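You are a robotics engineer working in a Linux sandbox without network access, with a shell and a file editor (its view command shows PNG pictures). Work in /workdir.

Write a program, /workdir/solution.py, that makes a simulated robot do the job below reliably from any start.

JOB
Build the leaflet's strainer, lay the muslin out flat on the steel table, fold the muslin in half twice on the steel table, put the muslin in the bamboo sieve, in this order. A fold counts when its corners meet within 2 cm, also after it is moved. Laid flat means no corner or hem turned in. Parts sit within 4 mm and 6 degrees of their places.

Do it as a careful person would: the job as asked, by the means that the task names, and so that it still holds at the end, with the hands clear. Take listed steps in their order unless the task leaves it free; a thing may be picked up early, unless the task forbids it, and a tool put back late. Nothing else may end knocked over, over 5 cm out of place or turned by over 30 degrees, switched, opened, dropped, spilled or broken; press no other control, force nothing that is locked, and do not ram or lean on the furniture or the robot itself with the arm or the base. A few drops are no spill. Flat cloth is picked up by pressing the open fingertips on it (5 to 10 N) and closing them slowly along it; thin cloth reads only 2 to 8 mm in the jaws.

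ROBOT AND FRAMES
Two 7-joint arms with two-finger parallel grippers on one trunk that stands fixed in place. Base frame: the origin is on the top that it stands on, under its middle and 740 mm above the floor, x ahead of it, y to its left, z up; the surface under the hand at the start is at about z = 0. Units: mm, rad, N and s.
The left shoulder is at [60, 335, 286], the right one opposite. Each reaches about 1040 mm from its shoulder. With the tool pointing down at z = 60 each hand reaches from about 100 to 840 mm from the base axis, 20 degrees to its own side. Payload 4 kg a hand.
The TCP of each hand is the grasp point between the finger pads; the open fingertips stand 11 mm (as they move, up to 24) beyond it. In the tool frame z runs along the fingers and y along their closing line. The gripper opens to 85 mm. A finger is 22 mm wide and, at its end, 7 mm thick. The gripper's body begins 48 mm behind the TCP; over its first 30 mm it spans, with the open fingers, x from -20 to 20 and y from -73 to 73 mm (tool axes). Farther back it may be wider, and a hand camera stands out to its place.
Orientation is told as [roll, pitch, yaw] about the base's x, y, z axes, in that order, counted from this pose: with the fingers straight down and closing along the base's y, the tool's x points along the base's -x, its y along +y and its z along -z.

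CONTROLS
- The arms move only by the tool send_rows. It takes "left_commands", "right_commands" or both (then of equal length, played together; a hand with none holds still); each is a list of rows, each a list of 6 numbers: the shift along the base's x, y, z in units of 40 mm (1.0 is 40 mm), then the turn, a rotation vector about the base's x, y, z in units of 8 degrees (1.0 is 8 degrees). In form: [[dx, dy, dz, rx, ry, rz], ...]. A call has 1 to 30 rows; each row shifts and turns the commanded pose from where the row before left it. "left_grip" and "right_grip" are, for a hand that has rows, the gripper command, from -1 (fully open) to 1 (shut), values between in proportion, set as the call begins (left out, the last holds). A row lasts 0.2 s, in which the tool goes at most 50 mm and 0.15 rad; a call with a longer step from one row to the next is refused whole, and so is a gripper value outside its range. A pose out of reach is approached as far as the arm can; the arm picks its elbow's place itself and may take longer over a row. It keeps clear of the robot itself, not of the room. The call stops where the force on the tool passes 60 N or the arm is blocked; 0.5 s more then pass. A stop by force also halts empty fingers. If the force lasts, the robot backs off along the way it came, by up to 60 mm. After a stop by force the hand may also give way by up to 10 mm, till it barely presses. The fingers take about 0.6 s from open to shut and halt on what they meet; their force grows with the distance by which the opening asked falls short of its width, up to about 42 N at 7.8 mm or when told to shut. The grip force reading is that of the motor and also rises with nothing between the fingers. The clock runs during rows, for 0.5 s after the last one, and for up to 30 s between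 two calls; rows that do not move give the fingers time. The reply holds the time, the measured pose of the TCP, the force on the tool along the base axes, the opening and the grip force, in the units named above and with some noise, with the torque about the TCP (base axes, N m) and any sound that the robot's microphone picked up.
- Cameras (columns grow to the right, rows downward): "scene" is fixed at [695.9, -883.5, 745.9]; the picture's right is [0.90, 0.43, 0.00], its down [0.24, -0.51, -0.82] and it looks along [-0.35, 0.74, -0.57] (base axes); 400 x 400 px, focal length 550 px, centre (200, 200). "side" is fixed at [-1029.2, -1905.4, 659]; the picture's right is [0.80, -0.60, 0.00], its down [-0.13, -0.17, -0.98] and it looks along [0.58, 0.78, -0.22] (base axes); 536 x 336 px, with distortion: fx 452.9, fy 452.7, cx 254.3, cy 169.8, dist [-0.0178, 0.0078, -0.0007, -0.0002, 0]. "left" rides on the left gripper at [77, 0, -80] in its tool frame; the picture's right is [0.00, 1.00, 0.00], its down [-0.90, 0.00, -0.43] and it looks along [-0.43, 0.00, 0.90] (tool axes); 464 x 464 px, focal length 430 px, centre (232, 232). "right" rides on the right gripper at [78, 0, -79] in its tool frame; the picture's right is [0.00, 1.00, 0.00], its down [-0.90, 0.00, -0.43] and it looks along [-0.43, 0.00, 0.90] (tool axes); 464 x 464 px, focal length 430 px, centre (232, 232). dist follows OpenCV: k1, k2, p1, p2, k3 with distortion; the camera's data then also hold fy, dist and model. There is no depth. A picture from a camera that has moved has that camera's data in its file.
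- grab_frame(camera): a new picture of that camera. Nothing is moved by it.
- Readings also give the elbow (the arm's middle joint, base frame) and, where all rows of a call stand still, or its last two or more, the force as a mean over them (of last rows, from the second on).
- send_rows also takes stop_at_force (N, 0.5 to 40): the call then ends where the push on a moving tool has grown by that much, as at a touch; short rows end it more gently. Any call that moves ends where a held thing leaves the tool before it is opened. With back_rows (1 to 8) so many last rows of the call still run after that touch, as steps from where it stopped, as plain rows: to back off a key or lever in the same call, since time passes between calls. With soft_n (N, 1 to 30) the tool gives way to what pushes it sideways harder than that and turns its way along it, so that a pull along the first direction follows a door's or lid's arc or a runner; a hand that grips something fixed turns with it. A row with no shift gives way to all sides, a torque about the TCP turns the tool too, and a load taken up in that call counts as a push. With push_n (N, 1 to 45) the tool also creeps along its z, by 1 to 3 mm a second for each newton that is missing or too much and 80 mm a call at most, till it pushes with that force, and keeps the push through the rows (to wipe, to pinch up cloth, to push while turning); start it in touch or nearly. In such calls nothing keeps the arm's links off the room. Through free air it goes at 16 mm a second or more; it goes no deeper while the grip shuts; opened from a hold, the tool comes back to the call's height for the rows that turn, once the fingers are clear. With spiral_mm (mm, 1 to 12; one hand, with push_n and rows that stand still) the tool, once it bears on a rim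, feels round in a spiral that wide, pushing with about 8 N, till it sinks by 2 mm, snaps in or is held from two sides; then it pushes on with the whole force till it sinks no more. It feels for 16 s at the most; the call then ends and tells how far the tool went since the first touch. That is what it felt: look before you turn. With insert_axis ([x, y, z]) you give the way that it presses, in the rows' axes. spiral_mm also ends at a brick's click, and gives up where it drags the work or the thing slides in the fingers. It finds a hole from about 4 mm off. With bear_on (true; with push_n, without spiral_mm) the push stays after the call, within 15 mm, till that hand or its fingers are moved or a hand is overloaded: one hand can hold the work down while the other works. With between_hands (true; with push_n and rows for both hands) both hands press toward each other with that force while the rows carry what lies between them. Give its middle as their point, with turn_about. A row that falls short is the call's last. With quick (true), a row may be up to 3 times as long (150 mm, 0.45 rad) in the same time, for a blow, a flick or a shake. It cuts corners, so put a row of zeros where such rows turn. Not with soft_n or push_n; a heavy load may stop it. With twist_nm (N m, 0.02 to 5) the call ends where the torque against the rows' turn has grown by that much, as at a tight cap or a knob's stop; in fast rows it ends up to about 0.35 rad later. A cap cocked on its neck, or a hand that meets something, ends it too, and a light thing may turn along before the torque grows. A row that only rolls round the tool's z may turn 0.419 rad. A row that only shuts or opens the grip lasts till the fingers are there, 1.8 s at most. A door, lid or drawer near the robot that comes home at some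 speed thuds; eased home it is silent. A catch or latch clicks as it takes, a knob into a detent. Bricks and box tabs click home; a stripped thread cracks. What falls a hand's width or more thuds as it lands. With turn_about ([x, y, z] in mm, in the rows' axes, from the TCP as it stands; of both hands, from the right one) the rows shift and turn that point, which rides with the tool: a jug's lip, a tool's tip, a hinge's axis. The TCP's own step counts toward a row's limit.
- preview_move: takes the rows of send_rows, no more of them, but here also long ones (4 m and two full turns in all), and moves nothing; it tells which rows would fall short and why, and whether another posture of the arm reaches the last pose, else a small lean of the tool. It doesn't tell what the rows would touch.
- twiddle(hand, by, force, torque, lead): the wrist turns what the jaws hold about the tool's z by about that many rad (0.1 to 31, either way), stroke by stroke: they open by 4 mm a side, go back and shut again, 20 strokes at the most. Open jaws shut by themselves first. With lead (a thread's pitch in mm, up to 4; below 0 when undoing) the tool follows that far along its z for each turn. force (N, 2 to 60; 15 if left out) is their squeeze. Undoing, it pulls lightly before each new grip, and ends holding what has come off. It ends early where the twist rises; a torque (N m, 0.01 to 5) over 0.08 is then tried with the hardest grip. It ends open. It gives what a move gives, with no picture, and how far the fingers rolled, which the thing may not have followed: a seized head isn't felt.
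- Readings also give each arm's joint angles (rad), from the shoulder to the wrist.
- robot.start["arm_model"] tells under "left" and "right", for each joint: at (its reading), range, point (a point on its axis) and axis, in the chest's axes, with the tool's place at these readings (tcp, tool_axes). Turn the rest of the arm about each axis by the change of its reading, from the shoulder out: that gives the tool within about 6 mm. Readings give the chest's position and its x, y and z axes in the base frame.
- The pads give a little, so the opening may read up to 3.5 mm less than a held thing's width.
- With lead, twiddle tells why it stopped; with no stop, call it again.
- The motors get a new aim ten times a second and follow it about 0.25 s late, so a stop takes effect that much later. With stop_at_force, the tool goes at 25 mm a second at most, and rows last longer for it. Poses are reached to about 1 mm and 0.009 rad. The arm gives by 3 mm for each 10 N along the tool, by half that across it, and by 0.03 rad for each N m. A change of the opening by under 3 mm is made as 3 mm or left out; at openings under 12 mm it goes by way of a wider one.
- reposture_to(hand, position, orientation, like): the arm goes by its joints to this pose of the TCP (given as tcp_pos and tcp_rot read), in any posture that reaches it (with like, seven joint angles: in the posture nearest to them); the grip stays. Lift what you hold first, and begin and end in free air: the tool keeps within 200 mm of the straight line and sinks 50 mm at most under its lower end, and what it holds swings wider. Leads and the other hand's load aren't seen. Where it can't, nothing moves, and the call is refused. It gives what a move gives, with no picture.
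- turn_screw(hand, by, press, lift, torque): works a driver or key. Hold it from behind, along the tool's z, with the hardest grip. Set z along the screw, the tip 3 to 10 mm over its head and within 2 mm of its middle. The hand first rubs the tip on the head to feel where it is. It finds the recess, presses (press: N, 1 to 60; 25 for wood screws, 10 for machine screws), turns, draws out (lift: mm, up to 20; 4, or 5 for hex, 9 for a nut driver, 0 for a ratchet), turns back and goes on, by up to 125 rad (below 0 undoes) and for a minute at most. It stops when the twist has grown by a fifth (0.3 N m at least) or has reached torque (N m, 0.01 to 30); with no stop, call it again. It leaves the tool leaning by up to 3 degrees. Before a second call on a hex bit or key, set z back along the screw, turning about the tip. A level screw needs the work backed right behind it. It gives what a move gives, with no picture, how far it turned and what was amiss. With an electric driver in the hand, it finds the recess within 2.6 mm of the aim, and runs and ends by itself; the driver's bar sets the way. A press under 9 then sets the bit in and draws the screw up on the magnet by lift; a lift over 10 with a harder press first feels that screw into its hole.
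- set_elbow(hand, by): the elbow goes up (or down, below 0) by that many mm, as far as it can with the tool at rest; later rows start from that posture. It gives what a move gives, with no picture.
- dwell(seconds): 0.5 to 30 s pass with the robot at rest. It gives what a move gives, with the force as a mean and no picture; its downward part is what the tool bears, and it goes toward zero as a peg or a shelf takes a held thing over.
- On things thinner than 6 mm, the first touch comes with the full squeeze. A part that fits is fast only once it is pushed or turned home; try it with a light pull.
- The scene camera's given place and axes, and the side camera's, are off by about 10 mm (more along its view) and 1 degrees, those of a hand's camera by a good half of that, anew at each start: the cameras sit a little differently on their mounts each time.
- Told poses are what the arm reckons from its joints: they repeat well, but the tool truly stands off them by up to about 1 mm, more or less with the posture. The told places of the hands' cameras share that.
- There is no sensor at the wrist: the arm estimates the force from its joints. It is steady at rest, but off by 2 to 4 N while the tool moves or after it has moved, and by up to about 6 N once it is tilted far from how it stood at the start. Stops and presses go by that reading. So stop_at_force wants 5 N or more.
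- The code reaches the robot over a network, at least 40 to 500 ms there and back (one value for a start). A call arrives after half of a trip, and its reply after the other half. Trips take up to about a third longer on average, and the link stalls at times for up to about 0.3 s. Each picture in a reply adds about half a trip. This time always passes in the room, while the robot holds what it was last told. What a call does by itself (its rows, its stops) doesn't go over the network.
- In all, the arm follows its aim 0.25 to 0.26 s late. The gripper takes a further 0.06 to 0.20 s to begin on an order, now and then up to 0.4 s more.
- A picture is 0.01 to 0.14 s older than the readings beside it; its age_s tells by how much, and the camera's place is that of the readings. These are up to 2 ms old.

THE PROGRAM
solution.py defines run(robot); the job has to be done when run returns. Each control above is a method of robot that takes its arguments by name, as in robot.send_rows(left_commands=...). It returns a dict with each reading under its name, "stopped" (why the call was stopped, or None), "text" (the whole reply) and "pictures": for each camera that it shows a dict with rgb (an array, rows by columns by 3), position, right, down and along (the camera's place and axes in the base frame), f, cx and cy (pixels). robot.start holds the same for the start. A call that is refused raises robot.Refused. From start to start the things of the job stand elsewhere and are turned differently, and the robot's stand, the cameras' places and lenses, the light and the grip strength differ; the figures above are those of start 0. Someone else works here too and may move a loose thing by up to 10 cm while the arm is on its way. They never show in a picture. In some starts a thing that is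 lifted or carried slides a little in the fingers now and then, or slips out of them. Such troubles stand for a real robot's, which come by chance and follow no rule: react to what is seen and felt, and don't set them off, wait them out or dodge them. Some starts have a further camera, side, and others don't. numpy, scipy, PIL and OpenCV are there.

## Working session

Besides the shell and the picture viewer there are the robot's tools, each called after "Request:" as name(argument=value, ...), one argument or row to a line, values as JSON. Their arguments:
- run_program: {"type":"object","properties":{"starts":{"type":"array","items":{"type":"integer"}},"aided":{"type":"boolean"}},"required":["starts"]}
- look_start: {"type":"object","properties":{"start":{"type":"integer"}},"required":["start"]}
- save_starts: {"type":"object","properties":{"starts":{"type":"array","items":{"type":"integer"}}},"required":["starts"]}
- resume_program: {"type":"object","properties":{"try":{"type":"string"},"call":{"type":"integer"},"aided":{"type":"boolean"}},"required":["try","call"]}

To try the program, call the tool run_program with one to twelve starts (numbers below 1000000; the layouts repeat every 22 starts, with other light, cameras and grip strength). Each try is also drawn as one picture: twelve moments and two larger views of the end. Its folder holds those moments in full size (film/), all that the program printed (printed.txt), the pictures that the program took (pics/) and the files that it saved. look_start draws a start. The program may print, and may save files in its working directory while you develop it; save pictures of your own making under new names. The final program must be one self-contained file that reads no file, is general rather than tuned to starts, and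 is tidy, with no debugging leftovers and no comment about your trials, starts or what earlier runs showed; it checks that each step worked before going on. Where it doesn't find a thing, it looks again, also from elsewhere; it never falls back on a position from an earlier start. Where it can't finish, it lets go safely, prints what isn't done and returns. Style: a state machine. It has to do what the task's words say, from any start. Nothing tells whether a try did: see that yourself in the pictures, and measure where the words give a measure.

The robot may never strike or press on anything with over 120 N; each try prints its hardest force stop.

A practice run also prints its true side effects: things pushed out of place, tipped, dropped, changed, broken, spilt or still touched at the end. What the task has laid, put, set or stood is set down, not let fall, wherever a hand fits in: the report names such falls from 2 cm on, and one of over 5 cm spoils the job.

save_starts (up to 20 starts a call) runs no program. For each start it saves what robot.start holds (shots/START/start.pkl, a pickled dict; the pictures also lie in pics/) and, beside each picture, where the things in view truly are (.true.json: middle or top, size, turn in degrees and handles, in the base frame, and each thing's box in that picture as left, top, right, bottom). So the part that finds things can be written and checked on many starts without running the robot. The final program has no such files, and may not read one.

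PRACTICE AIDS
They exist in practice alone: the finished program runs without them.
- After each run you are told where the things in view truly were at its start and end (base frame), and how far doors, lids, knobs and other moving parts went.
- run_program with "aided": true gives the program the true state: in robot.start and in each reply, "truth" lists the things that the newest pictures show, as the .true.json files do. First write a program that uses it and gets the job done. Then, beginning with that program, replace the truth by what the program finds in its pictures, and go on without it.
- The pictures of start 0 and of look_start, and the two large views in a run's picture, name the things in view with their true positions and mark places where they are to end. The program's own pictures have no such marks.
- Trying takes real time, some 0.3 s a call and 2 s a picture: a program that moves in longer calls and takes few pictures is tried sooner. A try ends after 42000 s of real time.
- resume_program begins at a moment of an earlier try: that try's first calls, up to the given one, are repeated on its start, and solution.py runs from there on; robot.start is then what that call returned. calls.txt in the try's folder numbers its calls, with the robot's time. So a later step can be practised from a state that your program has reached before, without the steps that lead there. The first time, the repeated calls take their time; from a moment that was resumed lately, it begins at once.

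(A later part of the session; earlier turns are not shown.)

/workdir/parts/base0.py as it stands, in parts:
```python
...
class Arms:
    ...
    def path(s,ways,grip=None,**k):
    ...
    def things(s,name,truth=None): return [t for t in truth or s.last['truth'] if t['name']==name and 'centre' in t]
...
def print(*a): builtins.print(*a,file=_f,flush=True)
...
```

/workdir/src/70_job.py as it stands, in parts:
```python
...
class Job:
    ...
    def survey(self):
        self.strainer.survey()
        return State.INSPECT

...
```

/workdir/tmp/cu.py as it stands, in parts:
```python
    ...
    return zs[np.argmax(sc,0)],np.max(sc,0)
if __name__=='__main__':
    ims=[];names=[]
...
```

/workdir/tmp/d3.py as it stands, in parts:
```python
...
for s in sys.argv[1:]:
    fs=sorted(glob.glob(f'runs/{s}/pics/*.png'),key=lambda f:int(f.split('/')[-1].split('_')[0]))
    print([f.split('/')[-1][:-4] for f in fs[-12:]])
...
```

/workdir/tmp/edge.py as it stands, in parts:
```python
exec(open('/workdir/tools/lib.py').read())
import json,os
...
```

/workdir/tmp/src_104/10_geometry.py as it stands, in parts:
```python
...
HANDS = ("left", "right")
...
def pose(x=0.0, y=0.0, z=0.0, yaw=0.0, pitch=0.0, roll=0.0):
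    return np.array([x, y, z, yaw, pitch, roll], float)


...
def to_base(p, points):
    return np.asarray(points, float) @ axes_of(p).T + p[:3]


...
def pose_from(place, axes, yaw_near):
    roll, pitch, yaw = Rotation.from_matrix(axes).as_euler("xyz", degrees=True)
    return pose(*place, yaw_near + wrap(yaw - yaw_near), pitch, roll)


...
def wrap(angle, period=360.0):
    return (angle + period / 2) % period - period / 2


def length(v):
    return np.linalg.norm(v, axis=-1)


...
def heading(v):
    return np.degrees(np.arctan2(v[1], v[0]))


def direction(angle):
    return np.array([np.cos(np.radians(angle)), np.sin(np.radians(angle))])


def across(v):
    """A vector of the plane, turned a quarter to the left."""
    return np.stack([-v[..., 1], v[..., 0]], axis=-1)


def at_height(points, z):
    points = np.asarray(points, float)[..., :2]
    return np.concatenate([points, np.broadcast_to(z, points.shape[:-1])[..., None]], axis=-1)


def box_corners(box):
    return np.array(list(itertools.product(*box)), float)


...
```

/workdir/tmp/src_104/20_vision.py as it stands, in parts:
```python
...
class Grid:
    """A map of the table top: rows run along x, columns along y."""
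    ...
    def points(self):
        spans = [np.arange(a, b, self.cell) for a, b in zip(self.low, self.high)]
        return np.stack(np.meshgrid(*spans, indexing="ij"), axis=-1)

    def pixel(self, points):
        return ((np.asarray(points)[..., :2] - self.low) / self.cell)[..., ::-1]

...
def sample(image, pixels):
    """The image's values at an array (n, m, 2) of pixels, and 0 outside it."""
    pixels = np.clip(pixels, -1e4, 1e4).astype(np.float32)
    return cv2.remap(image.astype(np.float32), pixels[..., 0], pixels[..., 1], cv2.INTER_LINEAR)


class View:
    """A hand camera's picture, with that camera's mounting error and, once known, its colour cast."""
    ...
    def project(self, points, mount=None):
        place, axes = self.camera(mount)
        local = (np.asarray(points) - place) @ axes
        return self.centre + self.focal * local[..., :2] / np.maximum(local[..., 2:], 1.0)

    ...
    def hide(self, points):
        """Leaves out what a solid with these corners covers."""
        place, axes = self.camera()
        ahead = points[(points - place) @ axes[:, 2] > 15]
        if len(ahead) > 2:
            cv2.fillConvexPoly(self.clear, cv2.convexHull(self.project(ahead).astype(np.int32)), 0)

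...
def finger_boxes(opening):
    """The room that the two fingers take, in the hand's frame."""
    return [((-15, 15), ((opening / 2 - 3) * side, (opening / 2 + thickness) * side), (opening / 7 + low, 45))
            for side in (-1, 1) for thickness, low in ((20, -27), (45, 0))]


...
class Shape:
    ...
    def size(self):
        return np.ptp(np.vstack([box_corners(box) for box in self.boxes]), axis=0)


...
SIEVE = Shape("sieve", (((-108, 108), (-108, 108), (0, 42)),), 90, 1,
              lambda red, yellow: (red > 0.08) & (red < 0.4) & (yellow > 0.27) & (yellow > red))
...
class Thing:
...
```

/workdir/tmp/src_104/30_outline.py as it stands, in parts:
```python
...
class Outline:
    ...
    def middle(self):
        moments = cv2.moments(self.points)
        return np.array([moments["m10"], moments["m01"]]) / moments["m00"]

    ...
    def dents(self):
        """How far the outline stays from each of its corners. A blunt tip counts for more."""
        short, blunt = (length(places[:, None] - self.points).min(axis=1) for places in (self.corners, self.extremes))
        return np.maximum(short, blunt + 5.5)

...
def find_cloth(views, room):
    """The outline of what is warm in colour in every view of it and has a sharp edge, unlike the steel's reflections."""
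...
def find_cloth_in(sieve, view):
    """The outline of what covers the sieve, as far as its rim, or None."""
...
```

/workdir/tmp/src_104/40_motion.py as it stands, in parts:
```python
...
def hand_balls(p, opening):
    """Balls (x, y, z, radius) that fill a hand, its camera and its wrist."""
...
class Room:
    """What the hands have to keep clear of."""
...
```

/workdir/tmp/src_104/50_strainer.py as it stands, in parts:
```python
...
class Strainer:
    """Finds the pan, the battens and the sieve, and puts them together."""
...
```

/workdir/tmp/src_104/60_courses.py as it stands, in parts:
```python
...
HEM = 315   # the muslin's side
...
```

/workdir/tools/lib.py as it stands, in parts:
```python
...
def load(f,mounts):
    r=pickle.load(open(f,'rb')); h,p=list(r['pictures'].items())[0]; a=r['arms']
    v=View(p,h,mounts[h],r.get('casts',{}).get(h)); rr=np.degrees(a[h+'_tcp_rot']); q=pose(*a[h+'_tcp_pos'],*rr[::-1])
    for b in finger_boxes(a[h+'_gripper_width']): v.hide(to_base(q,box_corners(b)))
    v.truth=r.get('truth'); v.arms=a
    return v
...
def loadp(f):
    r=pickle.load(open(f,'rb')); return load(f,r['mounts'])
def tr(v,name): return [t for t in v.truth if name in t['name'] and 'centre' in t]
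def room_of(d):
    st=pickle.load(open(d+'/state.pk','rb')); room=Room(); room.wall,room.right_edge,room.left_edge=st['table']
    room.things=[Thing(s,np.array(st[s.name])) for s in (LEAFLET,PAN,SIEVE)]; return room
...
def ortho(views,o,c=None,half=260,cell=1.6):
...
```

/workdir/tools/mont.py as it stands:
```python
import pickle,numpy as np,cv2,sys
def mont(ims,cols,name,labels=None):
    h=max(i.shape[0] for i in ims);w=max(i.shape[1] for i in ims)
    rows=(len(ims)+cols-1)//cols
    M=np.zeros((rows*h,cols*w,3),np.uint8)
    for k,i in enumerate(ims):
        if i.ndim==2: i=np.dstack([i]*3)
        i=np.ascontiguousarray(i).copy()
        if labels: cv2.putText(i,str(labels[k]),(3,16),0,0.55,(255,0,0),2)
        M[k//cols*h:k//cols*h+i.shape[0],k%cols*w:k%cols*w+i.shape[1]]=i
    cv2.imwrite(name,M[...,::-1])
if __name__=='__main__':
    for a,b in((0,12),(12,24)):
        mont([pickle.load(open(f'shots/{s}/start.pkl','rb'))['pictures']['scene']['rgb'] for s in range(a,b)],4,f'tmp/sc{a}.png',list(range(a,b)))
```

```bash
cd /workdir; cat > tools/un.py <<'E'
import os; os.environ['OMP_NUM_THREADS']='1'
exec(open('/workdir/tools/lib.py').read())
import json
cv2.setNumThreads(1)
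note=lambda *a:None; true=lambda n:0
def pics(d): return sorted((int(f.split('/')[-1].split('_')[0]),f[:-4].split('_')[-1],f) for f in glob.glob(d+'/pics/*.png') if '/000_' not in f)
def view(e,mounts,casts):
    n,h,f=e; p=json.load(open(f[:-4]+'.json')); p['rgb']=cv2.imread(f)[...,::-1]
    v=View(p,h,mounts[h],casts.get(h)); r,dn,al=v.told_axes.T
    z=-(.902*al-.431*dn); x=.431*al+.902*dn; R=np.array([x,np.cross(z,x),z]).T
    v.q=pose_from(v.told_place-R@[-77,0,80],R,180); v.n=n; v.truth=None
    for b in finger_boxes(85): v.hide(to_base(v.q,box_corners(b)))
    return v
def pair(es,mounts,casts):
    vs=[view(e,mounts,casts) for e in es]
    for v,o in zip(vs,vs[::-1]):
        for *c,r in hand_balls(o.q,85): v.hide(c+box_corners([(-r,r)]*3)@v.told_axes.T)
    return vs
def setup(d):
    if not os.path.exists(d+'/state.pk'):
        P=pics(d)
        class A:
            mounts={h:pose() for h in HANDS}; casts={}
            def reposture(s,*a): pass
            def viewpoint(s,*a): pass
            def look_from(s,v): return pair([P.pop(0),P.pop(0)],s.mounts,s.casts)
        a,room=A(),Room(); S=Strainer(a,room); S.survey()
        pickle.dump(dict(mounts=a.mounts,casts=a.casts,leaflet=S.leaflet.pose,pan=S.pan.pose,sieve=S.pan.pose+pose(z=83),table=(room.wall,room.right_edge,room.left_edge)),open(d+'/state.pk','wb'))
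    st=pickle.load(open(d+'/state.pk','rb')); return room_of(d),st['mounts'],st['casts']
def looks(d):
    if os.path.exists(d+'/looks.pk'): return pickle.load(open(d+'/looks.pk','rb'))
    room,m,c=setup(d); P=pics(d); out=[]; k=0
    J=[json.load(open(e[2][:-4]+'.json')) for e in P]
    while k<len(P):
        if k+1<len(P) and P[k][1]=='left' and P[k+1][0]==P[k][0]+1 and abs(wrap(heading(np.array(J[k]['along']))-215))<3:
            o=find_cloth(pair(P[k:k+2],m,c),room); out.append((P[k][0],'look',o and (o.points,o.hidden))); k+=2
        else: out.append((P[k][0],P[k][1],J[k])); k+=1
    pickle.dump(out,open(d+'/looks.pk','wb')); return out
if __name__=='__main__':
    for d in sys.argv[1:]: looks(d)
E
time (python3 tools/un.py runs/104_start{289,292,295,291,287,290,288} & python3 tools/un.py runs/104_start{285,286,294,296,293}; wait)
cat > tools/seq.py <<'E'
exec(open('/workdir/tools/un.py').read().split("if __name__")[0])
for d in sys.argv[1:]:
    s=[];last=None;run=0
    L=looks(d); print('\n==',d[-3:],'edge %.0f'%room_of(d).left_edge)
    for n,k,o in L:
        if k!='look':
            if s and k=='left': s.append('g')
            elif s and o['along'][2]<-.99 and s[-1]!='s': s.append('s')
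            continue
        if o is None: s.append('-'); continue
        o=Outline(*o); c=o.area/HEM**2; f=o.area/o.size.prod()
        e=o.extremes; sd=length(np.roll(e,-1,0)-e)
        if c<.31 and f>.8:
            ex=sd-154; pr=ex+np.roll(ex,1); t='Q%.0f,%.0f,%.0f'%(ex.max(),(pr-np.roll(pr,2)/2).max(),o.dents.max())
            if o.points[:,1].max()>room_of(d).left_edge-10: t='E'
        elif .43<c<.58 and f>.86 and o.size[0]>290: ex=sd-[315,154]*2; t='H%.0f,%.0f'%(ex[1::2].max(),ex[::2].max())
        else: t='%.0f'%(100*c)+('/%.0f'%o.dents.max() if c>.88 else '')
        if t[0] in 'HQ' and (not s or s[-1][0].isdigit()): t='@%d:'%n+t
        s.append(t)
    print(' '.join(s).replace('- - - - s ',''))
E
python3 tools/seq.py runs/104_start{286,289,292,285}
```

```text
== 286 edge 400
21 22 26 40 g 68 95/19 95/13 94/12 g H-6,6 H-6,2 g s Q11,16,17 Q7,9,13 Q12,16,15 Q8,10,13 Q13,16,14 Q9,11,11 Q13,14,14 15 20 40 38 37 42 35 33 35 74 74 86 87 86 85 84 83 79 79 81 71 87 89/17 89/17 91/17 89/13 90/13 93/15 g 92/17 g H4,8 H7,6 g Q7,10,12 Q9,11,11 Q9,13,14 Q9,10,14 Q12,15,16 52 70 90/16 91/12 90/14 89/13 93/12 92/11 92/12 92/12 g H3,-0 H3,-2 g s Q9,9,16 Q6,7,16 Q8,15,15 Q4,3,15 Q10,18,16 34 51 94/20 96/21 96/20 95/20 94/11 g H2,4 H2,-1 g H1,-7 g H2,-8 g s 24 52 65 92/18 92/11 88/25 93/11 90/23 g H1,13 H6,11 g H1,7 g s H1,3 g s H1,3 g H0,0 g H0,3 g 28 26 63 92/28 94/16 91/13 g H-1,6 H1,2 g Q5,9,12 Q2,6,11 Q5,11,10 Q2,4,10 Q5,13,10 g s E s E Q5,12,11 g s E s E Q6,13,11 Q3,6,12 Q5,12,12 36 43 77 79 90/45 92/17 94/12 g H8,-0 33 52 83 93/11 g H0,0 H0,-5 g s Q25,24,21 35 47 77 76 90/42 95/14 g H2,2 H1,-0 g H1,-3 g s H1,-7 g H2,-8 g H2,-8 g Q9,15,14 Q5,5,14 Q9,14,13 Q3,3,12 Q10,18,12 37 54 93/18 92/13 g H-1,-1 H-1,-10 g s Q4,8,13 Q1,5,12 Q5,8,14 g s E s 21 21 44 68 91/35 91/35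 91/35 87 87 87 74 74 89/34 92/28 69

== 289 edge 397
23 21 52 52 96/9 g H2,3 H5,4 g Q17,22,19 Q12,17,19 Q15,20,18 Q14,19,19 Q16,21,18 43 83 93/13 93/15 g H8,16 35 46 65 65 88/19 94/8 g H5,12 40 40 45 44 44 45 64 68 92/25 94/25 87 88 94/27 92/15 g H2,9 H3,8 g H2,6 g Q8,16,17 Q7,9,14 Q16,26,18 Q11,19,16 Q16,26,17 26 56 92/30 94/20 90/22 90/23 91/23 91/24 91/13 91/15 g H5,-1 H7,-3 g Q15,14,14 Q11,9,15 Q13,22,11 Q12,15,13 Q12,19,10 32 35 46 79 94/19 95/15 g H-1,6 H-2,3 g H-2,-1 g Q7,9,13 Q4,4,8 Q10,12,10 Q6,7,9 Q4,5,11 g s E s E Q2,4,10 g s E s E Q3,3,11 Q2,4,10 Q2,4,11 58 67 90/42 92/46 92/46 90/48 90/49 93/47 93/47 91/47 92/49 92/50 91/50 92/50 92/49 91/48 91/48 92/49 91/49 91/49 92/49 91/49 91/49 92/50 92/49 92/50 92/48 90/48 90/47 91/49 92/45 91/47 91/45 93/44 94/22 94/22 95/20 94/20 95/21 95/11 g H3,5 H4,2 g Q12,19,16 Q5,6,15 Q8,14,15 Q7,11,16 Q9,14,16 Q8,11,15 Q10,13,15 g s E s E Q7,11,18 g s E s E Q7,14,16 34 64 93/10 g 92/10 g H2,3 H2,-2 g Q19,31,25 Q14,19,20 Q16,28,20 30 48 48 51 74 78 93/22 92/16 95/14 g H3,4 H2,0 g Q7,5,12 Q6,6,13 Q6,9,11 g s E s E Q6,9,11 Q4,9,11 Q2,4,12 g s E s E Q3,4,12 Q4,5,12 Q2,2,11 49 23 46 73 92/31 92/28 95/26 95/26 95/28 94/15 g H1,3 H1,0 g Q14,20,13 Q6,4,10 Q12,16,11 Q6,5,9 Q11,13,9 g s E s E Q11,12,10 g s E s E Q10,12,10 Q8,9,10 Q8,9,13 55 66 92/29 96/16 27 46 81 86 94/11 g H-11,10 H-2,7 g Q10,11,15 Q5,8,10 Q11,14,12 Q7,9,12 Q11,14,13 Q5,8,10 Q9,10,12 34 83 83 91/28 91/27 91/29 91/28

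== 292 edge 451
22 23 23 40 50 64 65 69 94/10 93/11 g H-2,6 H-3,-2 g H-3,-5 g Q5,5,16 Q5,8,16 Q4,4,13 g s E s E Q4,5,15 Q2,4,13 Q6,8,15 42 75 91/14 92/9 g 92/10 g H1,13 H4,9 g s Q15,13,16 Q10,7,10 Q11,11,10 Q11,11,10 Q10,10,10 g s E s E Q10,11,9 g s E s E Q9,7,9 Q9,10,9 Q9,8,10 48 41 56 60 74 92/30 94/11 g H0,5 H3,1 g Q2,4,10 Q3,6,10 Q6,6,10 g s E s E - - E Q5,4,9 Q3,4,10 Q5,5,10 g s E s E Q5,5,10 g s E s E Q6,4,10 g s E s E Q5,10,10 g s E s E Q5,5,10 Q3,4,10 Q2,3,13 Q1,1,11 24 25 56 74 93/14 g H1,7 H3,-1 g Q6,7,10 Q5,9,11 Q7,8,10 g s E s E E Q7,12,12 Q4,7,9 Q4,4,10 g s Q5,7,10 s Q4,6,10 g s Q4,7,10 s Q5,6,10 g s E s E E E Q5,14,10 Q3,6,11 Q3,6,11 g s Q3,4,11 s Q3,3,10 g s Q3,3,10 s Q2,2,10 g s E s E E Q3,4,11 g s

== 285 edge 448
23 23 70 69 96/28 98/13 103/58 g H3,3 H3,-3 g s Q9,15,22 Q5,7,17 Q8,13,16 Q7,10,13 Q8,14,15 Q6,6,12 Q8,10,12 g s E s E Q7,11,15 g s E s E Q8,11,15 30 55 73 72 91/19 92/13 g 91/12 g 90/13 67 95/14 g H1,3 H2,0 g s Q4,5,14 Q2,5,10 Q5,6,11 Q2,3,9 Q4,6,9 g s E s E Q4,4,9 g s E s E Q3,3,10 Q1,2,11 Q6,7,10 34 86 94/9 95/9 g H-1,5 H2,-1 g Q13,16,17 Q5,8,15 Q8,9,13 g s E s E Q10,11,15 Q10,11,15 Q9,9,14 g s E s E Q7,5,13 Q6,5,14 Q3,5,14 28 46 82 94/29 91/12 g H2,-1 H0,-5 g Q11,16,16 Q8,10,13 Q13,17,13 Q5,7,12 Q12,17,12 33 - - - -
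real	1m34.990s
user	2m39.748s
sys	0m2.887s
```

```bash
cd /workdir; python3 tools/seq.py runs/104_start{287,288,290,291,293,294,295,296}; cat > tmp/e1.py <<'E'
exec(open('/workdir/tools/un.py').read().split("if __name__")[0])
T={294:[[267,-251,97],[270,-247,96],[270,-251,90],[289,-262,100]],295:[[271,-298,94],[282,-316,101],[262,-306,96],[263,-305,88]],290:[[262,-247,96],[273,-250,100],[271,-251,100],[276,-245,88]]}
ims=[];names=[]
for s in T:
    d=f'runs/104_start{s}'; room,m,c=setup(d); P={e[0]:e for e in pics(d)}; L=looks(d)
    g=max(i for i,l in enumerate(L) if l[1]=='left'); 
    def crop(n,pt,r,marks=()):
        v=view(P[n],m,c); p=v.project(pt); im=cv2.getRectSubPix(np.uint8(v.rgb),(2*r,2*r),tuple(p)); im=cv2.resize(im,(300,300),interpolation=cv2.INTER_CUBIC)
        for q in marks: cv2.circle(im,tuple(((v.project(q)-p)*150/r+150).astype(int).tolist()),2,(255,0,0),-1)
        ims.append(im[::-1,::-1].copy()); names.append(f'{s} {n}')
    J=L[g][2]; a=np.array(J['along']); pt=np.array(J['position'])-a*J['position'][2]/a[2]
    crop(L[g-2][0],pt,40); crop(L[g-1][0],pt,40); crop(L[g][0],pt,55)
    for l in L[-5:-2]: crop(l[0],np.mean(T[s],0)+[10,-10,0],60,T[s])
mont(ims,6,'tmp/v.png',names)
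E
python3 tmp/e1.py
```

```text
== 287 edge 499
20 72 83 84 92/20 91/30 93/10 92/27 95/10 g H4,-1 H11,0 H2,-3 H1,-3 g Q10,14,14 Q7,8,11 Q9,13,12 Q4,6,8 Q7,11,9 g s E s

== 288 edge 400
23 24 69 95/28 96/26 95/28 94/21 94/21 93/16 g H2,2 H1,-0 g Q5,7,11 Q4,4,10 Q5,5,11 g s E s

== 290 edge 448
24 81 95/11 g 94/11 g H3,11 H-3,-0 g Q5,5,9 Q4,3,9 Q6,6,9 g s E s

== 291 edge 448
23 78 94/28 96/35 96/34 95/34 95/33 96/36 96/34 96/35 96/34 91/26 91/24 93/27 93/25 93/29 94/26 90/13 94/31 95/21 96/33 96/33 96/24 97/8 g H2,3 H2,3 g s H3,0 g Q16,19,14 Q8,11,9 Q12,14,11 Q7,10,9 Q10,12,13 Q4,5,8 Q6,6,10 g s E s

== 293 edge 448
27 28 80 96/11 g 95/11 g H3,0 H2,-3 g Q20,28,26 Q15,16,20 Q19,24,21 52 29 29 28 29 28 28 28 64 93/26 94/10 g H1,6 H-1,1 g Q10,13,16 Q5,9,15 Q8,8,16 Q6,9,15 Q7,7,16 34 69 94/15 94/10 g H2,-5 H1,-6 g Q10,22,29 Q7,10,28 Q6,14,23 Q5,12,24 Q5,12,23 Q7,15,26 Q5,12,22 g s E s

== 294 edge 448
23 23 89/12 96/30 96/30 97/28 97/17 97/16 97/10 g H4,3 H4,2 g s Q16,28,23 Q9,13,17 Q14,23,20 Q6,6,18 23 23 37 @416:H-16,7 82 92/30 94/25 97/17 97/17 97/16 g H3,1 H3,1 g s Q6,6,9 Q5,5,9 Q7,7,9 g s E s E Q7,7,9 Q7,7,10 Q6,8,12 g s E s E Q6,10,13 Q6,8,11 Q6,6,12 38 34 32 30 52 58 76 65 92/16 93/15 g H2,6 H3,0 g Q5,7,10 Q3,4,9 Q6,10,10 g s E s E Q7,9,9 Q5,6,9 Q4,5,9 g s E s E Q3,5,9 g Q4,5,10 53 62 90/33 90/32 86 86 93/21 94/22 93/22 95/20 92/13 g H2,-1 H3,-1 g Q8,9,9 Q6,6,9 Q6,7,10 g s E s

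== 295 edge 400
19 19 59 96/26 98/28 98/28 97/23 97/17 97/17 98/12 g H2,6 H2,2 g Q8,10,18 Q5,7,15 Q9,10,14 Q5,7,9 Q8,10,14 Q4,7,9 Q8,10,15 Q7,12,15 36 @450:H-5,-0 52 67 95/31 94/14 g H13,-1 36 52 92/29 93/21 94/20 93/15 g 93/15 g 92/15 g H13,4 43 51 86 86 86 86 85 93/15 g 92/13 g H-5,1 g g Q11,11,13 Q8,14,13 Q12,15,12 Q9,14,12 Q12,14,11 Q7,13,12 Q10,12,12 g s E s

== 296 edge 448
22 21 50 87 86 96/21 97/21 97/19 97/22 97/16 97/19 g 95/12 95/13 g H4,3 H2,-1 g Q11,11,14 Q9,16,13 Q10,12,13 Q8,12,11 Q9,11,13 Q6,12,10 Q8,11,12 17 21 48 21 39 50 83 90/29 95/17 94/20 95/17 94/13 g H1,-0 H2,1 g Q8,10,12 Q4,10,9 Q7,7,11 g s E s 24 25 25 32 82 94/25 93/14 g H1,4 H1,-2 g Q7,7,11 Q4,6,11 Q11,15,15 Q5,8,10 Q9,14,13 Q5,9,11 Q11,15,13 35 92/18 95/12 g H0,8 H1,-2 g H1,-2 g s Q12,17,13 Q5,4,10 Q11,18,15 Q6,9,11 Q12,19,15 E E 20 36 83 94/15 g 93/18 94/15 g H1,4 H1,-0 g Q3,4,12 Q4,6,13 Q5,8,12 g s E s
```

View /workdir/tmp/v.png

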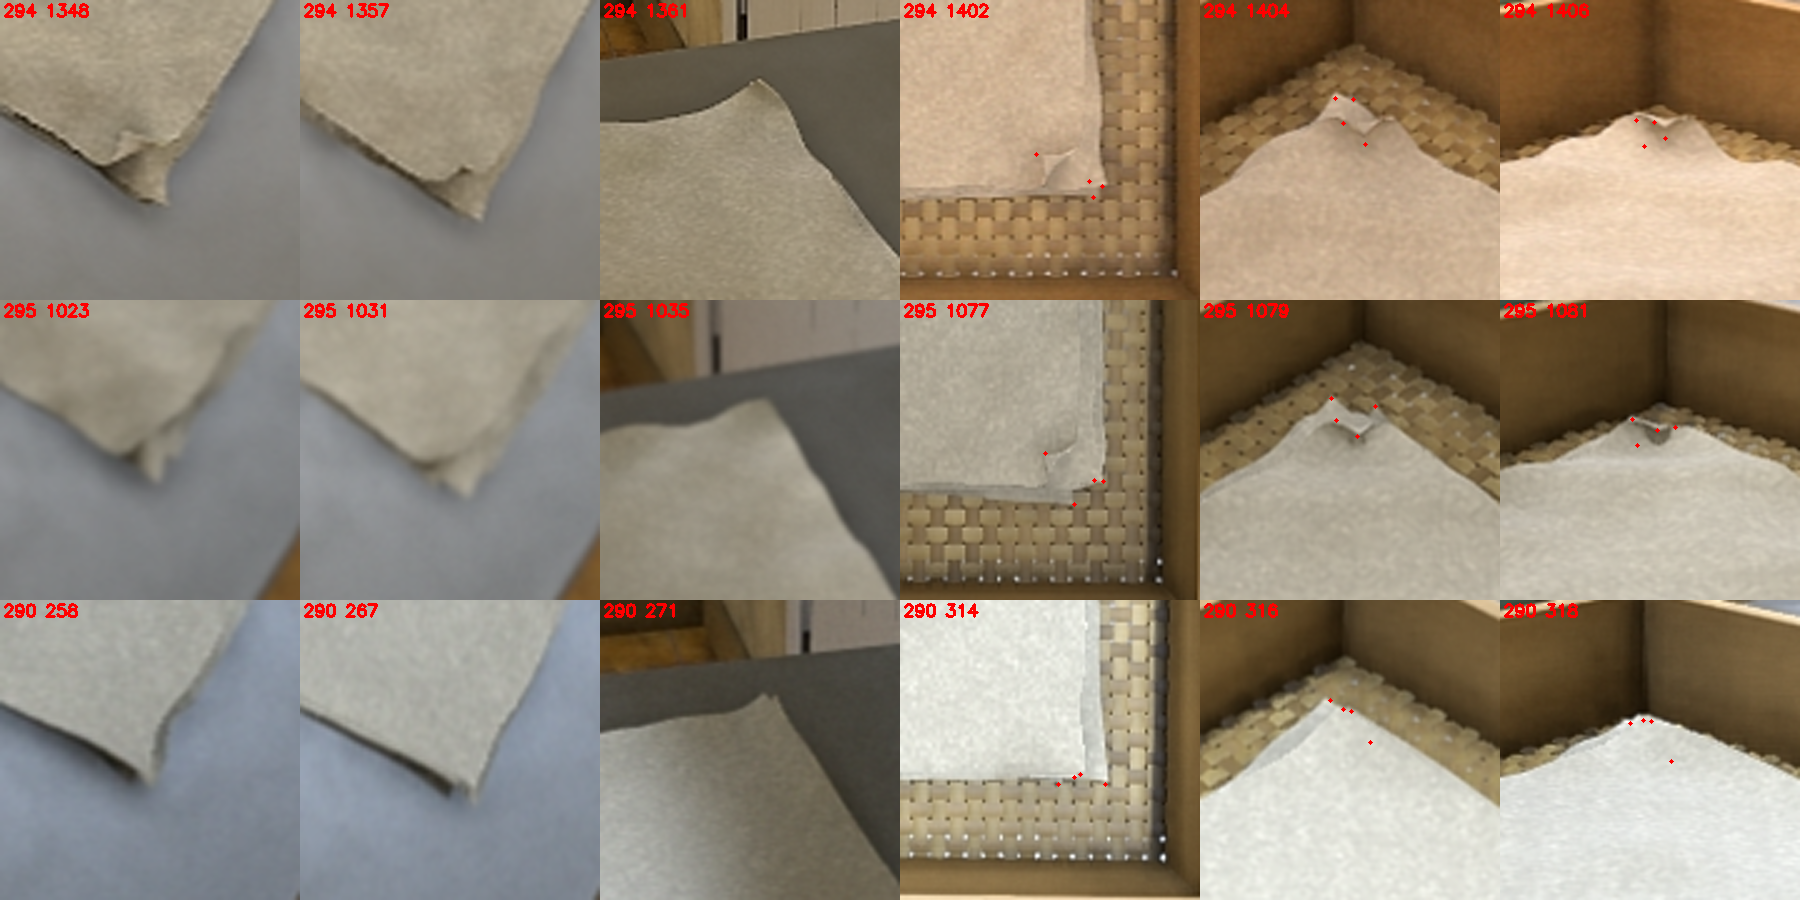

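```bash
cd /workdir; cat > tmp/e2.py <<'E'
exec(open('/workdir/tools/un.py').read().split("if __name__")[0])
ims=[];names=[]
for s,which in ((289,(0,1,4,5)),(292,(0,1,3,4,5,7)),(285,(2,3)),(294,(0,2,4)),(290,(0,)),(288,(0,)),(296,(0,))):
    d=f'runs/104_start{s}'; room,m,c=setup(d); P={e[0]:e for e in pics(d)}; L=[l for l in looks(d) if l[1]=='look' and l[2]]
    E=lambda l:l[2][0][:,1].max()>room.left_edge-10 and cv2.contourArea(l[2][0])<31000
    I=[i for i in range(1,len(L)) if E(L[i]) and not E(L[i-1])]
    out=[]
    for j,i in enumerate(I):
        q=Outline(*L[i-1][2]); o=Outline(*L[i][2]); cn=max(q.extremes,key=lambda p:p[1]-p[0]*.0); near=o.points[np.abs(o.points[:,1]-(room.left_edge-20))<2]
        out.append('%d:(x%.0f y%.0f mid%.0f w%.0f)'%(L[i][0],o.middle[0],o.middle[1]-room.left_edge,(near[:,0].min()+near[:,0].max())/2,np.ptp(near[:,0])))
        if j in which:
          for l in L[i:i+2]:
            if not E(l): continue
            v=view(P[l[0]],m,c); G=Grid((300,room.left_edge-40),(420,room.left_edge+60),.55)
            im=np.uint8(sample(v.rgb,v.project(at_height(G.points,0)))); cv2.rectangle(im,*[tuple(G.pixel(p).astype(int).tolist()) for p in ([349,room.left_edge+24],[371,room.left_edge+59])],(255,0,0))
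            ims.append(im[::-1,::-1].copy()); names.append(f'{s} {l[0]}')
    print(s,*out)
mont(ims,10,'tmp/v.png',names)
E
python3 tmp/e2.py; python3 - <<'E'
import sys; sys.argv=['']
exec(open('/workdir/tools/un.py').read().split("if __name__")[0])
ims=[];names=[]
for s,sel in ((292,lambda L:L[-17:-11]),(285,lambda L:L[-2:]),(289,lambda L:[l for l in L if .9<cv2.contourArea(l[2][0])/HEM**2<.94 and Outline(*l[2]).dents.max()>46][2:12:5])):
    d=f'/workdir/runs/104_start{s}'; room,m,c=setup(d); P={e[0]:e for e in pics(d)}; L=[l for l in looks(d) if l[1]=='look' and l[2]]
    for l in sel(L):
        o=Outline(*l[2]); ims.append(ortho(pair([P[l[0]],P[l[0]+1]],m,c),o,c=np.array([330,250]),half=290,cell=1.9)); names.append(f'{s} {l[0]}'); print(s,l[0],o.middle)
mont(ims,5,'/workdir/tmp/v2.png',names)
E
```

```text
289 1282:(x362 y-79 mid361 w119) 1331:(x361 y-79 mid361 w121) 2020:(x363 y-77 mid360 w121) 2069:(x359 y-76 mid357 w125) 2461:(x360 y-75 mid360 w130) 2531:(x359 y-78 mid360 w120) 2886:(x362 y-79 mid359 w122) 2935:(x359 y-78 mid357 w126)
292 406:(x380 y-77 mid379 w129) 631:(x372 y-78 mid373 w134) 681:(x359 y-86 mid364 w112) 947:(x364 y-78 mid351 w158) 1038:(x364 y-92 mid362 w87) 1073:(x353 y-91 mid352 w89) 1108:(x358 y-98 mid357 w72) 1144:(x351 y-86 mid351 w101) 1369:(x362 y-74 mid350 w161) 1503:(x352 y-98 mid354 w67) 1631:(x348 y-107 mid336 w50)
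285 363:(x362 y-79 mid362 w124) 414:(x358 y-79 mid359 w124) 725:(x362 y-77 mid362 w125) 774:(x360 y-75 mid360 w134) 978:(x363 y-76 mid362 w129) 1050:(x360 y-78 mid359 w120)
294 590:(x366 y-77 mid367 w129) 661:(x361 y-80 mid361 w118) 963:(x360 y-77 mid361 w130) 1035:(x355 y-88 mid355 w94) 1376:(x360 y-76 mid360 w131)
290 287:(x361 y-75 mid360 w133)
288 501:(x361 y-77 mid362 w128)
296 386:(x363 y-76 mid388 w102) 659:(x361 y-77 mid362 w128) 1090:(x402 y-70 mid406 w87) 1290:(x362 y-73 mid361 w132)
292 1478 [345.6 322. ]
292 1484 [345.8 322.1]
292 1503 [352.5 353.2]
292 1509 [352.5 353.3]
292 1519 [353.  349.7]
292 1529 [352.7 347.9]
285 1283 [426.6 326.3]
285 1297 [341.  196.8]
289 1533 [288.9 160. ]
289 1608 [296.9 119.4]
```

View /workdir/tmp/v.png

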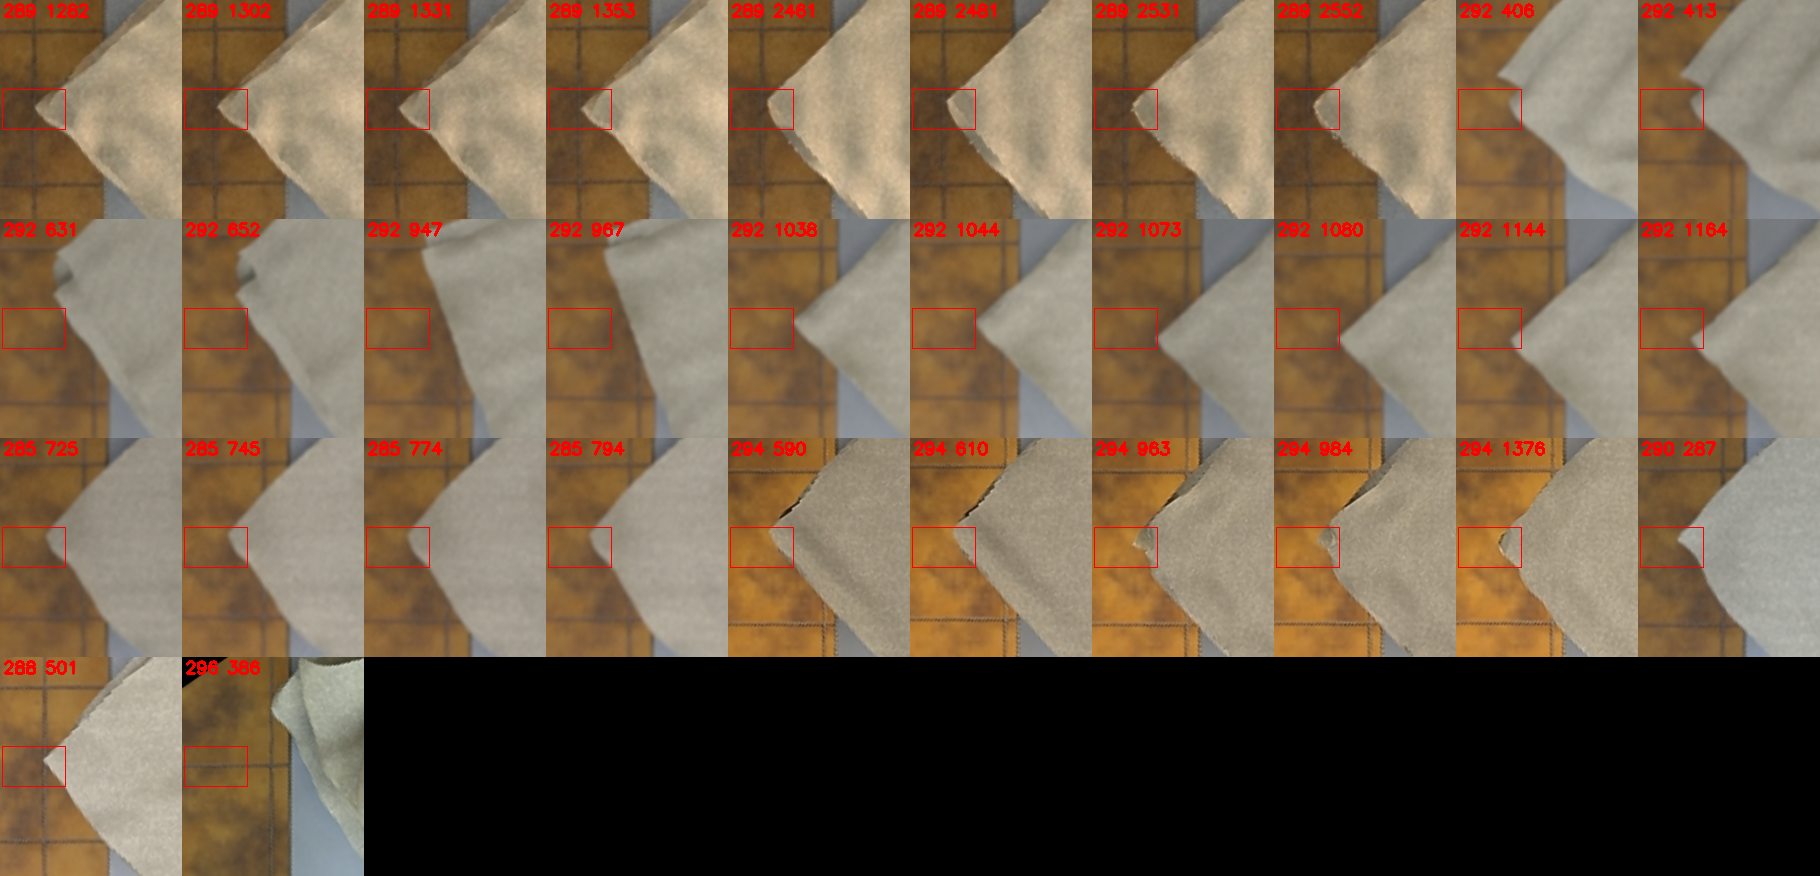

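View /workdir/tmp/v2.png

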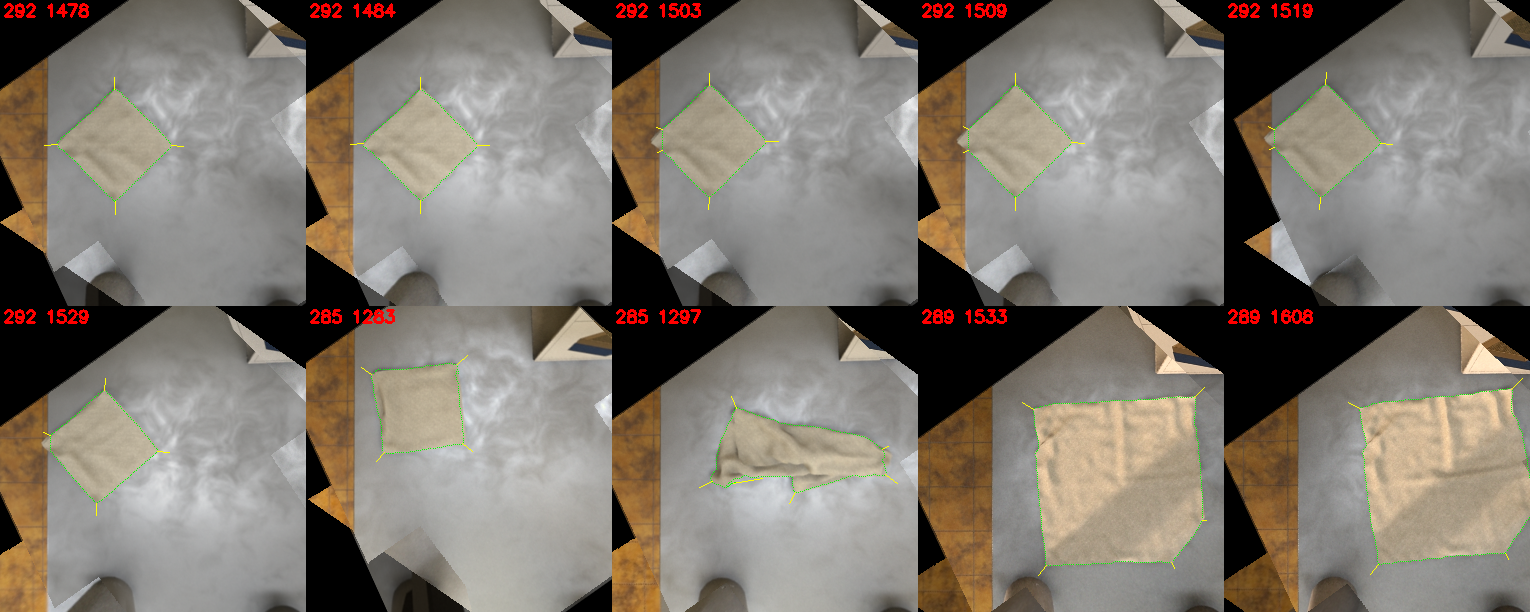

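```bash
cd /workdir; sed -n 1228,1250p runs/104_start285/calls.txt | tr '\n' ';'; echo; grep -n -c "" runs/104_start285/calls.txt;  python3 tmp/j3.py 096 097 098 099 101 102 | awk '{split($0,a,"fan"); if (a[2]+0>=11 && a[2]+0<=22) print}' | cut -c1-112
```

```text
1228 3062.1 s send_rows;1229 3064.5 s send_rows;1230 3065.9 s send_rows;1231 3072.8 s send_rows;1232 3075.2 s send_rows;1233 3076.2 s send_rows;1234 3088.7 s send_rows;1235 3090.8 s send_rows;1236 3092.6 s send_rows;1237 3094.2 s send_rows;1238 3099.8 s send_rows;1239 3104.8 s reposture_to;1240 3108.5 s send_rows;1241 3108.8 s grab_frame;1242 3109.2 s grab_frame;1243 3111.8 s send_rows;1244 3112.1 s grab_frame;1245 3112.5 s grab_frame;1246 3115.1 s send_rows;1247 3115.4 s grab_frame;1248 3115.9 s grab_frame;1249 3118.2 s send_rows;1250 3118.5 s grab_frame;
1773
101.268@325 ex 10 fan 11 fk  7 bl  5 w 0  4  1 dent 11 rise  7 | r  8 t 13 z  9  13/16 end 17 
099.246@240 ex 10 fan 11 fk  9 bl  3 w-2  1  2 dent 12 rise  8 | r  7 t  7 z 11  10/15 end -1 
102.276@268 ex  8 fan 11 fk 11 bl 16 w14 10 10 dent 14 rise -1 | r 11 t 13 z  9  17/18 end -1 
097.215@478 ex  8 fan 11 fk 11 bl 14 w13 12  7 dent 14 rise  5 | r  6 t 18 z  8  19/20 end 23 ***
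099.243@235 ex  8 fan 11 fk  6 bl  9 w 3  1  1 dent 11 rise  6 | r  4 t 12 z  8  12/14 end -1 
102.277@230 ex 10 fan 12 fk 12 bl  9 w 4  0  3 dent 11 rise 13 | r  7 t 10 z 16  10/17 end 16 
097.224@194 ex 10 fan 12 fk 12 bl 15 w11 14 10 dent 14 rise 10 | r  4 t 15 z 11  16/18 end 22 ***
099.240@263 ex 12 fan 12 fk 12 bl  9 w 7  7  8 dent 11 rise  6 | r  6 t 12 z  4  14/14 end -1 
099.242@318 ex 12 fan 12 fk 12 bl 25 w21 21 20 dent 20 rise 10 | r 13 t 34 z  9  35/35 end -1 ***
098.231@320 ex  7 fan 12 fk 12 bl  7 w 5  1  0 dent 16 rise  8 | r 10 t  4 z  9  10/11 end 14 
097.219@636 ex 11 fan 13 fk 13 bl  4 w-0 -1  3 dent 13 rise  5 | r 14 t  4 z  9  15/15 end 16 
102.273@384 ex  7 fan 13 fk 13 bl  8 w 5  6  6 dent 11 rise -1 | r  4 t 13 z  4  13/13 end 13 
101.261@336 ex 17 fan 13 fk  6 bl  7 w 2  7  8 dent 11 rise 10 | r 22 t 17 z 12  26/27 end 28 ***
099.240@287 ex 12 fan 13 fk 13 bl 11 w 9  9  8 dent 12 rise  7 | r  6 t 14 z  3  15/15 end 15 
097.215@226 ex  7 fan 13 fk 13 bl  5 w 3  5  4 dent 11 rise  4 | r  5 t  4 z  6   5/ 8 end 25 ***
097.225@645 ex 10 fan 13 fk 13 bl 15 w11  9  8 dent 13 rise  8 | r  5 t 24 z  9  24/26 end 22 ***
097.220@651 ex  6 fan 14 fk 14 bl 14 w13 11 10 dent 14 rise  7 | r  4 t 11 z  3  11/11 end 10 
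097.216@312 ex  7 fan 14 fk 14 bl 15 w12 11  8 dent 15 rise -1 | r 10 t 22 z 13  22/24 end -1 ***
097.216@320 ex  8 fan 15 fk 15 bl 14 w12 11 11 dent 17 rise -1 | r 11 t 23 z 12  23/26 end -1 ***
099.242@294 ex 13 fan 15 fk 15 bl 28 w18 31 26 dent 20 rise 10 | r 12 t 42 z 10  44/45 end -1 ***
098.232@338 ex 10 fan 15 fk 15 bl 17 w15 12  8 dent 15 rise 11 | r  8 t 16 z 13  16/20 end 17 ***
097.216@463 ex 11 fan 15 fk 15 bl 23 w22 20 17 dent 17 rise -1 | r  8 t 32 z 13  32/33 end -1 ***
097.216@328 ex  9 fan 15 fk 15 bl 14 w11 12  8 dent 17 rise -1 | r 11 t 22 z 12  22/25 end -1 ***
102.277@209 ex 12 fan 15 fk 15 bl 13 w 8  4  4 dent 13 rise -1 | r  4 t 13 z 10  14/14 end -1 
097.216@471 ex 12 fan 16 fk 16 bl 23 w23 20 17 dent 17 rise -1 | r  7 t 33 z 13  33/33 end -1 ***
101.265@374 ex  6 fan 16 fk  9 bl 23 w22 22 16 dent 17 rise  9 | r 23 t 43 z  6  44/44 end 51 ***
102.283@269 ex 10 fan 16 fk 16 bl 18 w15 13 13 dent 17 rise -1 | r 21 t 20 z  8  27/28 end 36 ***
097.220@402 ex 11 fan 17 fk 17 bl 18 w16 16 15 dent 16 rise -1 | r  6 t 16 z  9  16/18 end -1 
097.220@394 ex 11 fan 17 fk 17 bl 18 w15 13 15 dent 15 rise -1 | r  5 t 16 z  9  16/18 end -1 
097.213@391 ex 14 fan 17 fk 17 bl 21 w19 22 18 dent 19 rise -1 | r  8 t 25 z 13  26/27 end -1 ***
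097.220@410 ex 11 fan 17 fk 17 bl 18 w16 11 13 dent 15 rise -1 | r  7 t 16 z  8  16/17 end -1 
097.216@455 ex 12 fan 18 fk 18 bl 27 w26 23 20 dent 19 rise -1 | r  6 t 32 z 13  32/33 end -1 ***
097.213@375 ex 13 fan 18 fk 18 bl 22 w20 20 21 dent 20 rise -1 | r  7 t 25 z 13  26/27 end -1 ***
102.283@248 ex 12 fan 18 fk 18 bl 20 w15 13 12 dent 18 rise -1 | r  5 t 19 z  7  19/20 end -1 ***
098.227@405 ex 23 fan 18 fk 18 bl 18 w 1 17 16 dent 19 rise  7 | r 21 t 37 z 12  42/43 end -1 ***
099.245@289 ex 14 fan 18 fk 18 bl 24 w19 17 15 dent 21 rise  5 | r  4 t 22 z  5  22/22 end 24 ***
099.245@265 ex 15 fan 18 fk 18 bl 26 w23 21 22 dent 23 rise  6 | r  3 t 28 z  6  28/28 end -1 ***
098.228@369 ex 12 fan 19 fk 19 bl 17 w15 19 16 dent 17 rise  8 | r  7 t 18 z  8  19/19 end 18 
101.260@333 ex 13 fan 19 fk 19 bl 20 w17 12 13 dent 19 rise  8 | r  6 t 22 z  7  23/23 end 23 ***
102.278@322 ex 13 fan 19 fk 19 bl 29 w24 29 31 dent 21 rise -1 | r  9 t 31 z  5  31/31 end 35 ***
097.222@296 ex 15 fan 20 fk 20 bl 18 w16 14 13 dent 17 rise -1 | r  7 t 20 z  4  20/20 end -1 ***
097.213@383 ex 15 fan 20 fk 20 bl 21 w19 20 18 dent 19 rise -1 | r  8 t 26 z 14  27/28 end -1 ***
097.222@288 ex 15 fan 21 fk 21 bl 19 w14 15 14 dent 17 rise -1 | r  8 t 22 z  5  22/23 end -1 ***
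097.222@304 ex 15 fan 21 fk 21 bl 19 w16 13 10 dent 18 rise -1 | r  5 t 20 z  4  21/21 end -1 ***
```

```bash
cd /workdir; cat > tmp/e3.py <<'E'
exec(open('/workdir/tools/un.py').read().split("if __name__")[0])
out=[]
for d in sorted(sum([glob.glob(f'runs/{a}*') for a in ('098','099','100','101','102','104')],[])):
    try:
        if os.path.exists(d+'/log.txt'):
            ns=[int(m[1]) for l in open(d+'/log.txt') if (m:=re.match(r'\[(\d+) .*\] END \(',l))]
            if not ns: continue
            v=loadp(f'{d}/p{ns[0]:03d}.pkl'); T=np.array(tr(v,'muslin')[0]['own_corners']); sv=room_of(d).things[2]
        else:
            if d[-3:] in '285 286 289 292': continue
            room,m,c=setup(d); v=view(pics(d)[-3 if '100_' in d else -5],m,c); sv=room.things[2]; T=None
        out.append((d[-3:],v,sv.pose,T))
    except Exception as e: print(d,e)
pickle.dump([(n,dict(rgb=v.rgb,position=v.told_place,right=v.told_axes[:,0],down=v.told_axes[:,1],along=v.told_axes[:,2],f=v.focal,cx=232,cy=232),v.mount,v.known_cast,p,T) for n,v,p,T in out],open('tmp/ends.pk','wb'))
E
time python3 tmp/e3.py; cat > tmp/e4.py <<'E'
exec(open('/workdir/tools/lib.py').read())
ims=[];names=[]
for n,pic,m,c,p,T in pickle.load(open('tmp/ends.pk','rb')):
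    v=View(pic,'right',m,c); sv=Thing(SIEVE,p); o=find_cloth_in(sv,v); u=direction(135); tip=max(o.points,key=u.dot)
    cn=max(o.extremes,key=u.dot); tip=cn+u*((tip-cn)@u)
    g=tip+np.arange(8,-52,-.4)[:,None,None]*u+np.arange(-30,30,.4)[:,None]*across(u)
    L=np.log(sample(v.rgb.mean(axis=2),v.project(at_height(g,p[2]+12)))+1); L-=np.median(L[90:,50:100])
    im=np.repeat(np.uint8(np.clip(150+L*450,0,255))[...,None],3,2); im[65,::6]=(255,0,0)
    ims.append(im); names.append(n+('' if T is None else ' %.0f'%length(T[:,None]-T).max()))
mont(ims,12,'tmp/v.png',names)
E
python3 tmp/e4.py
```

```text
real	0m55.724s
user	0m54.617s
sys	0m0.467s
```

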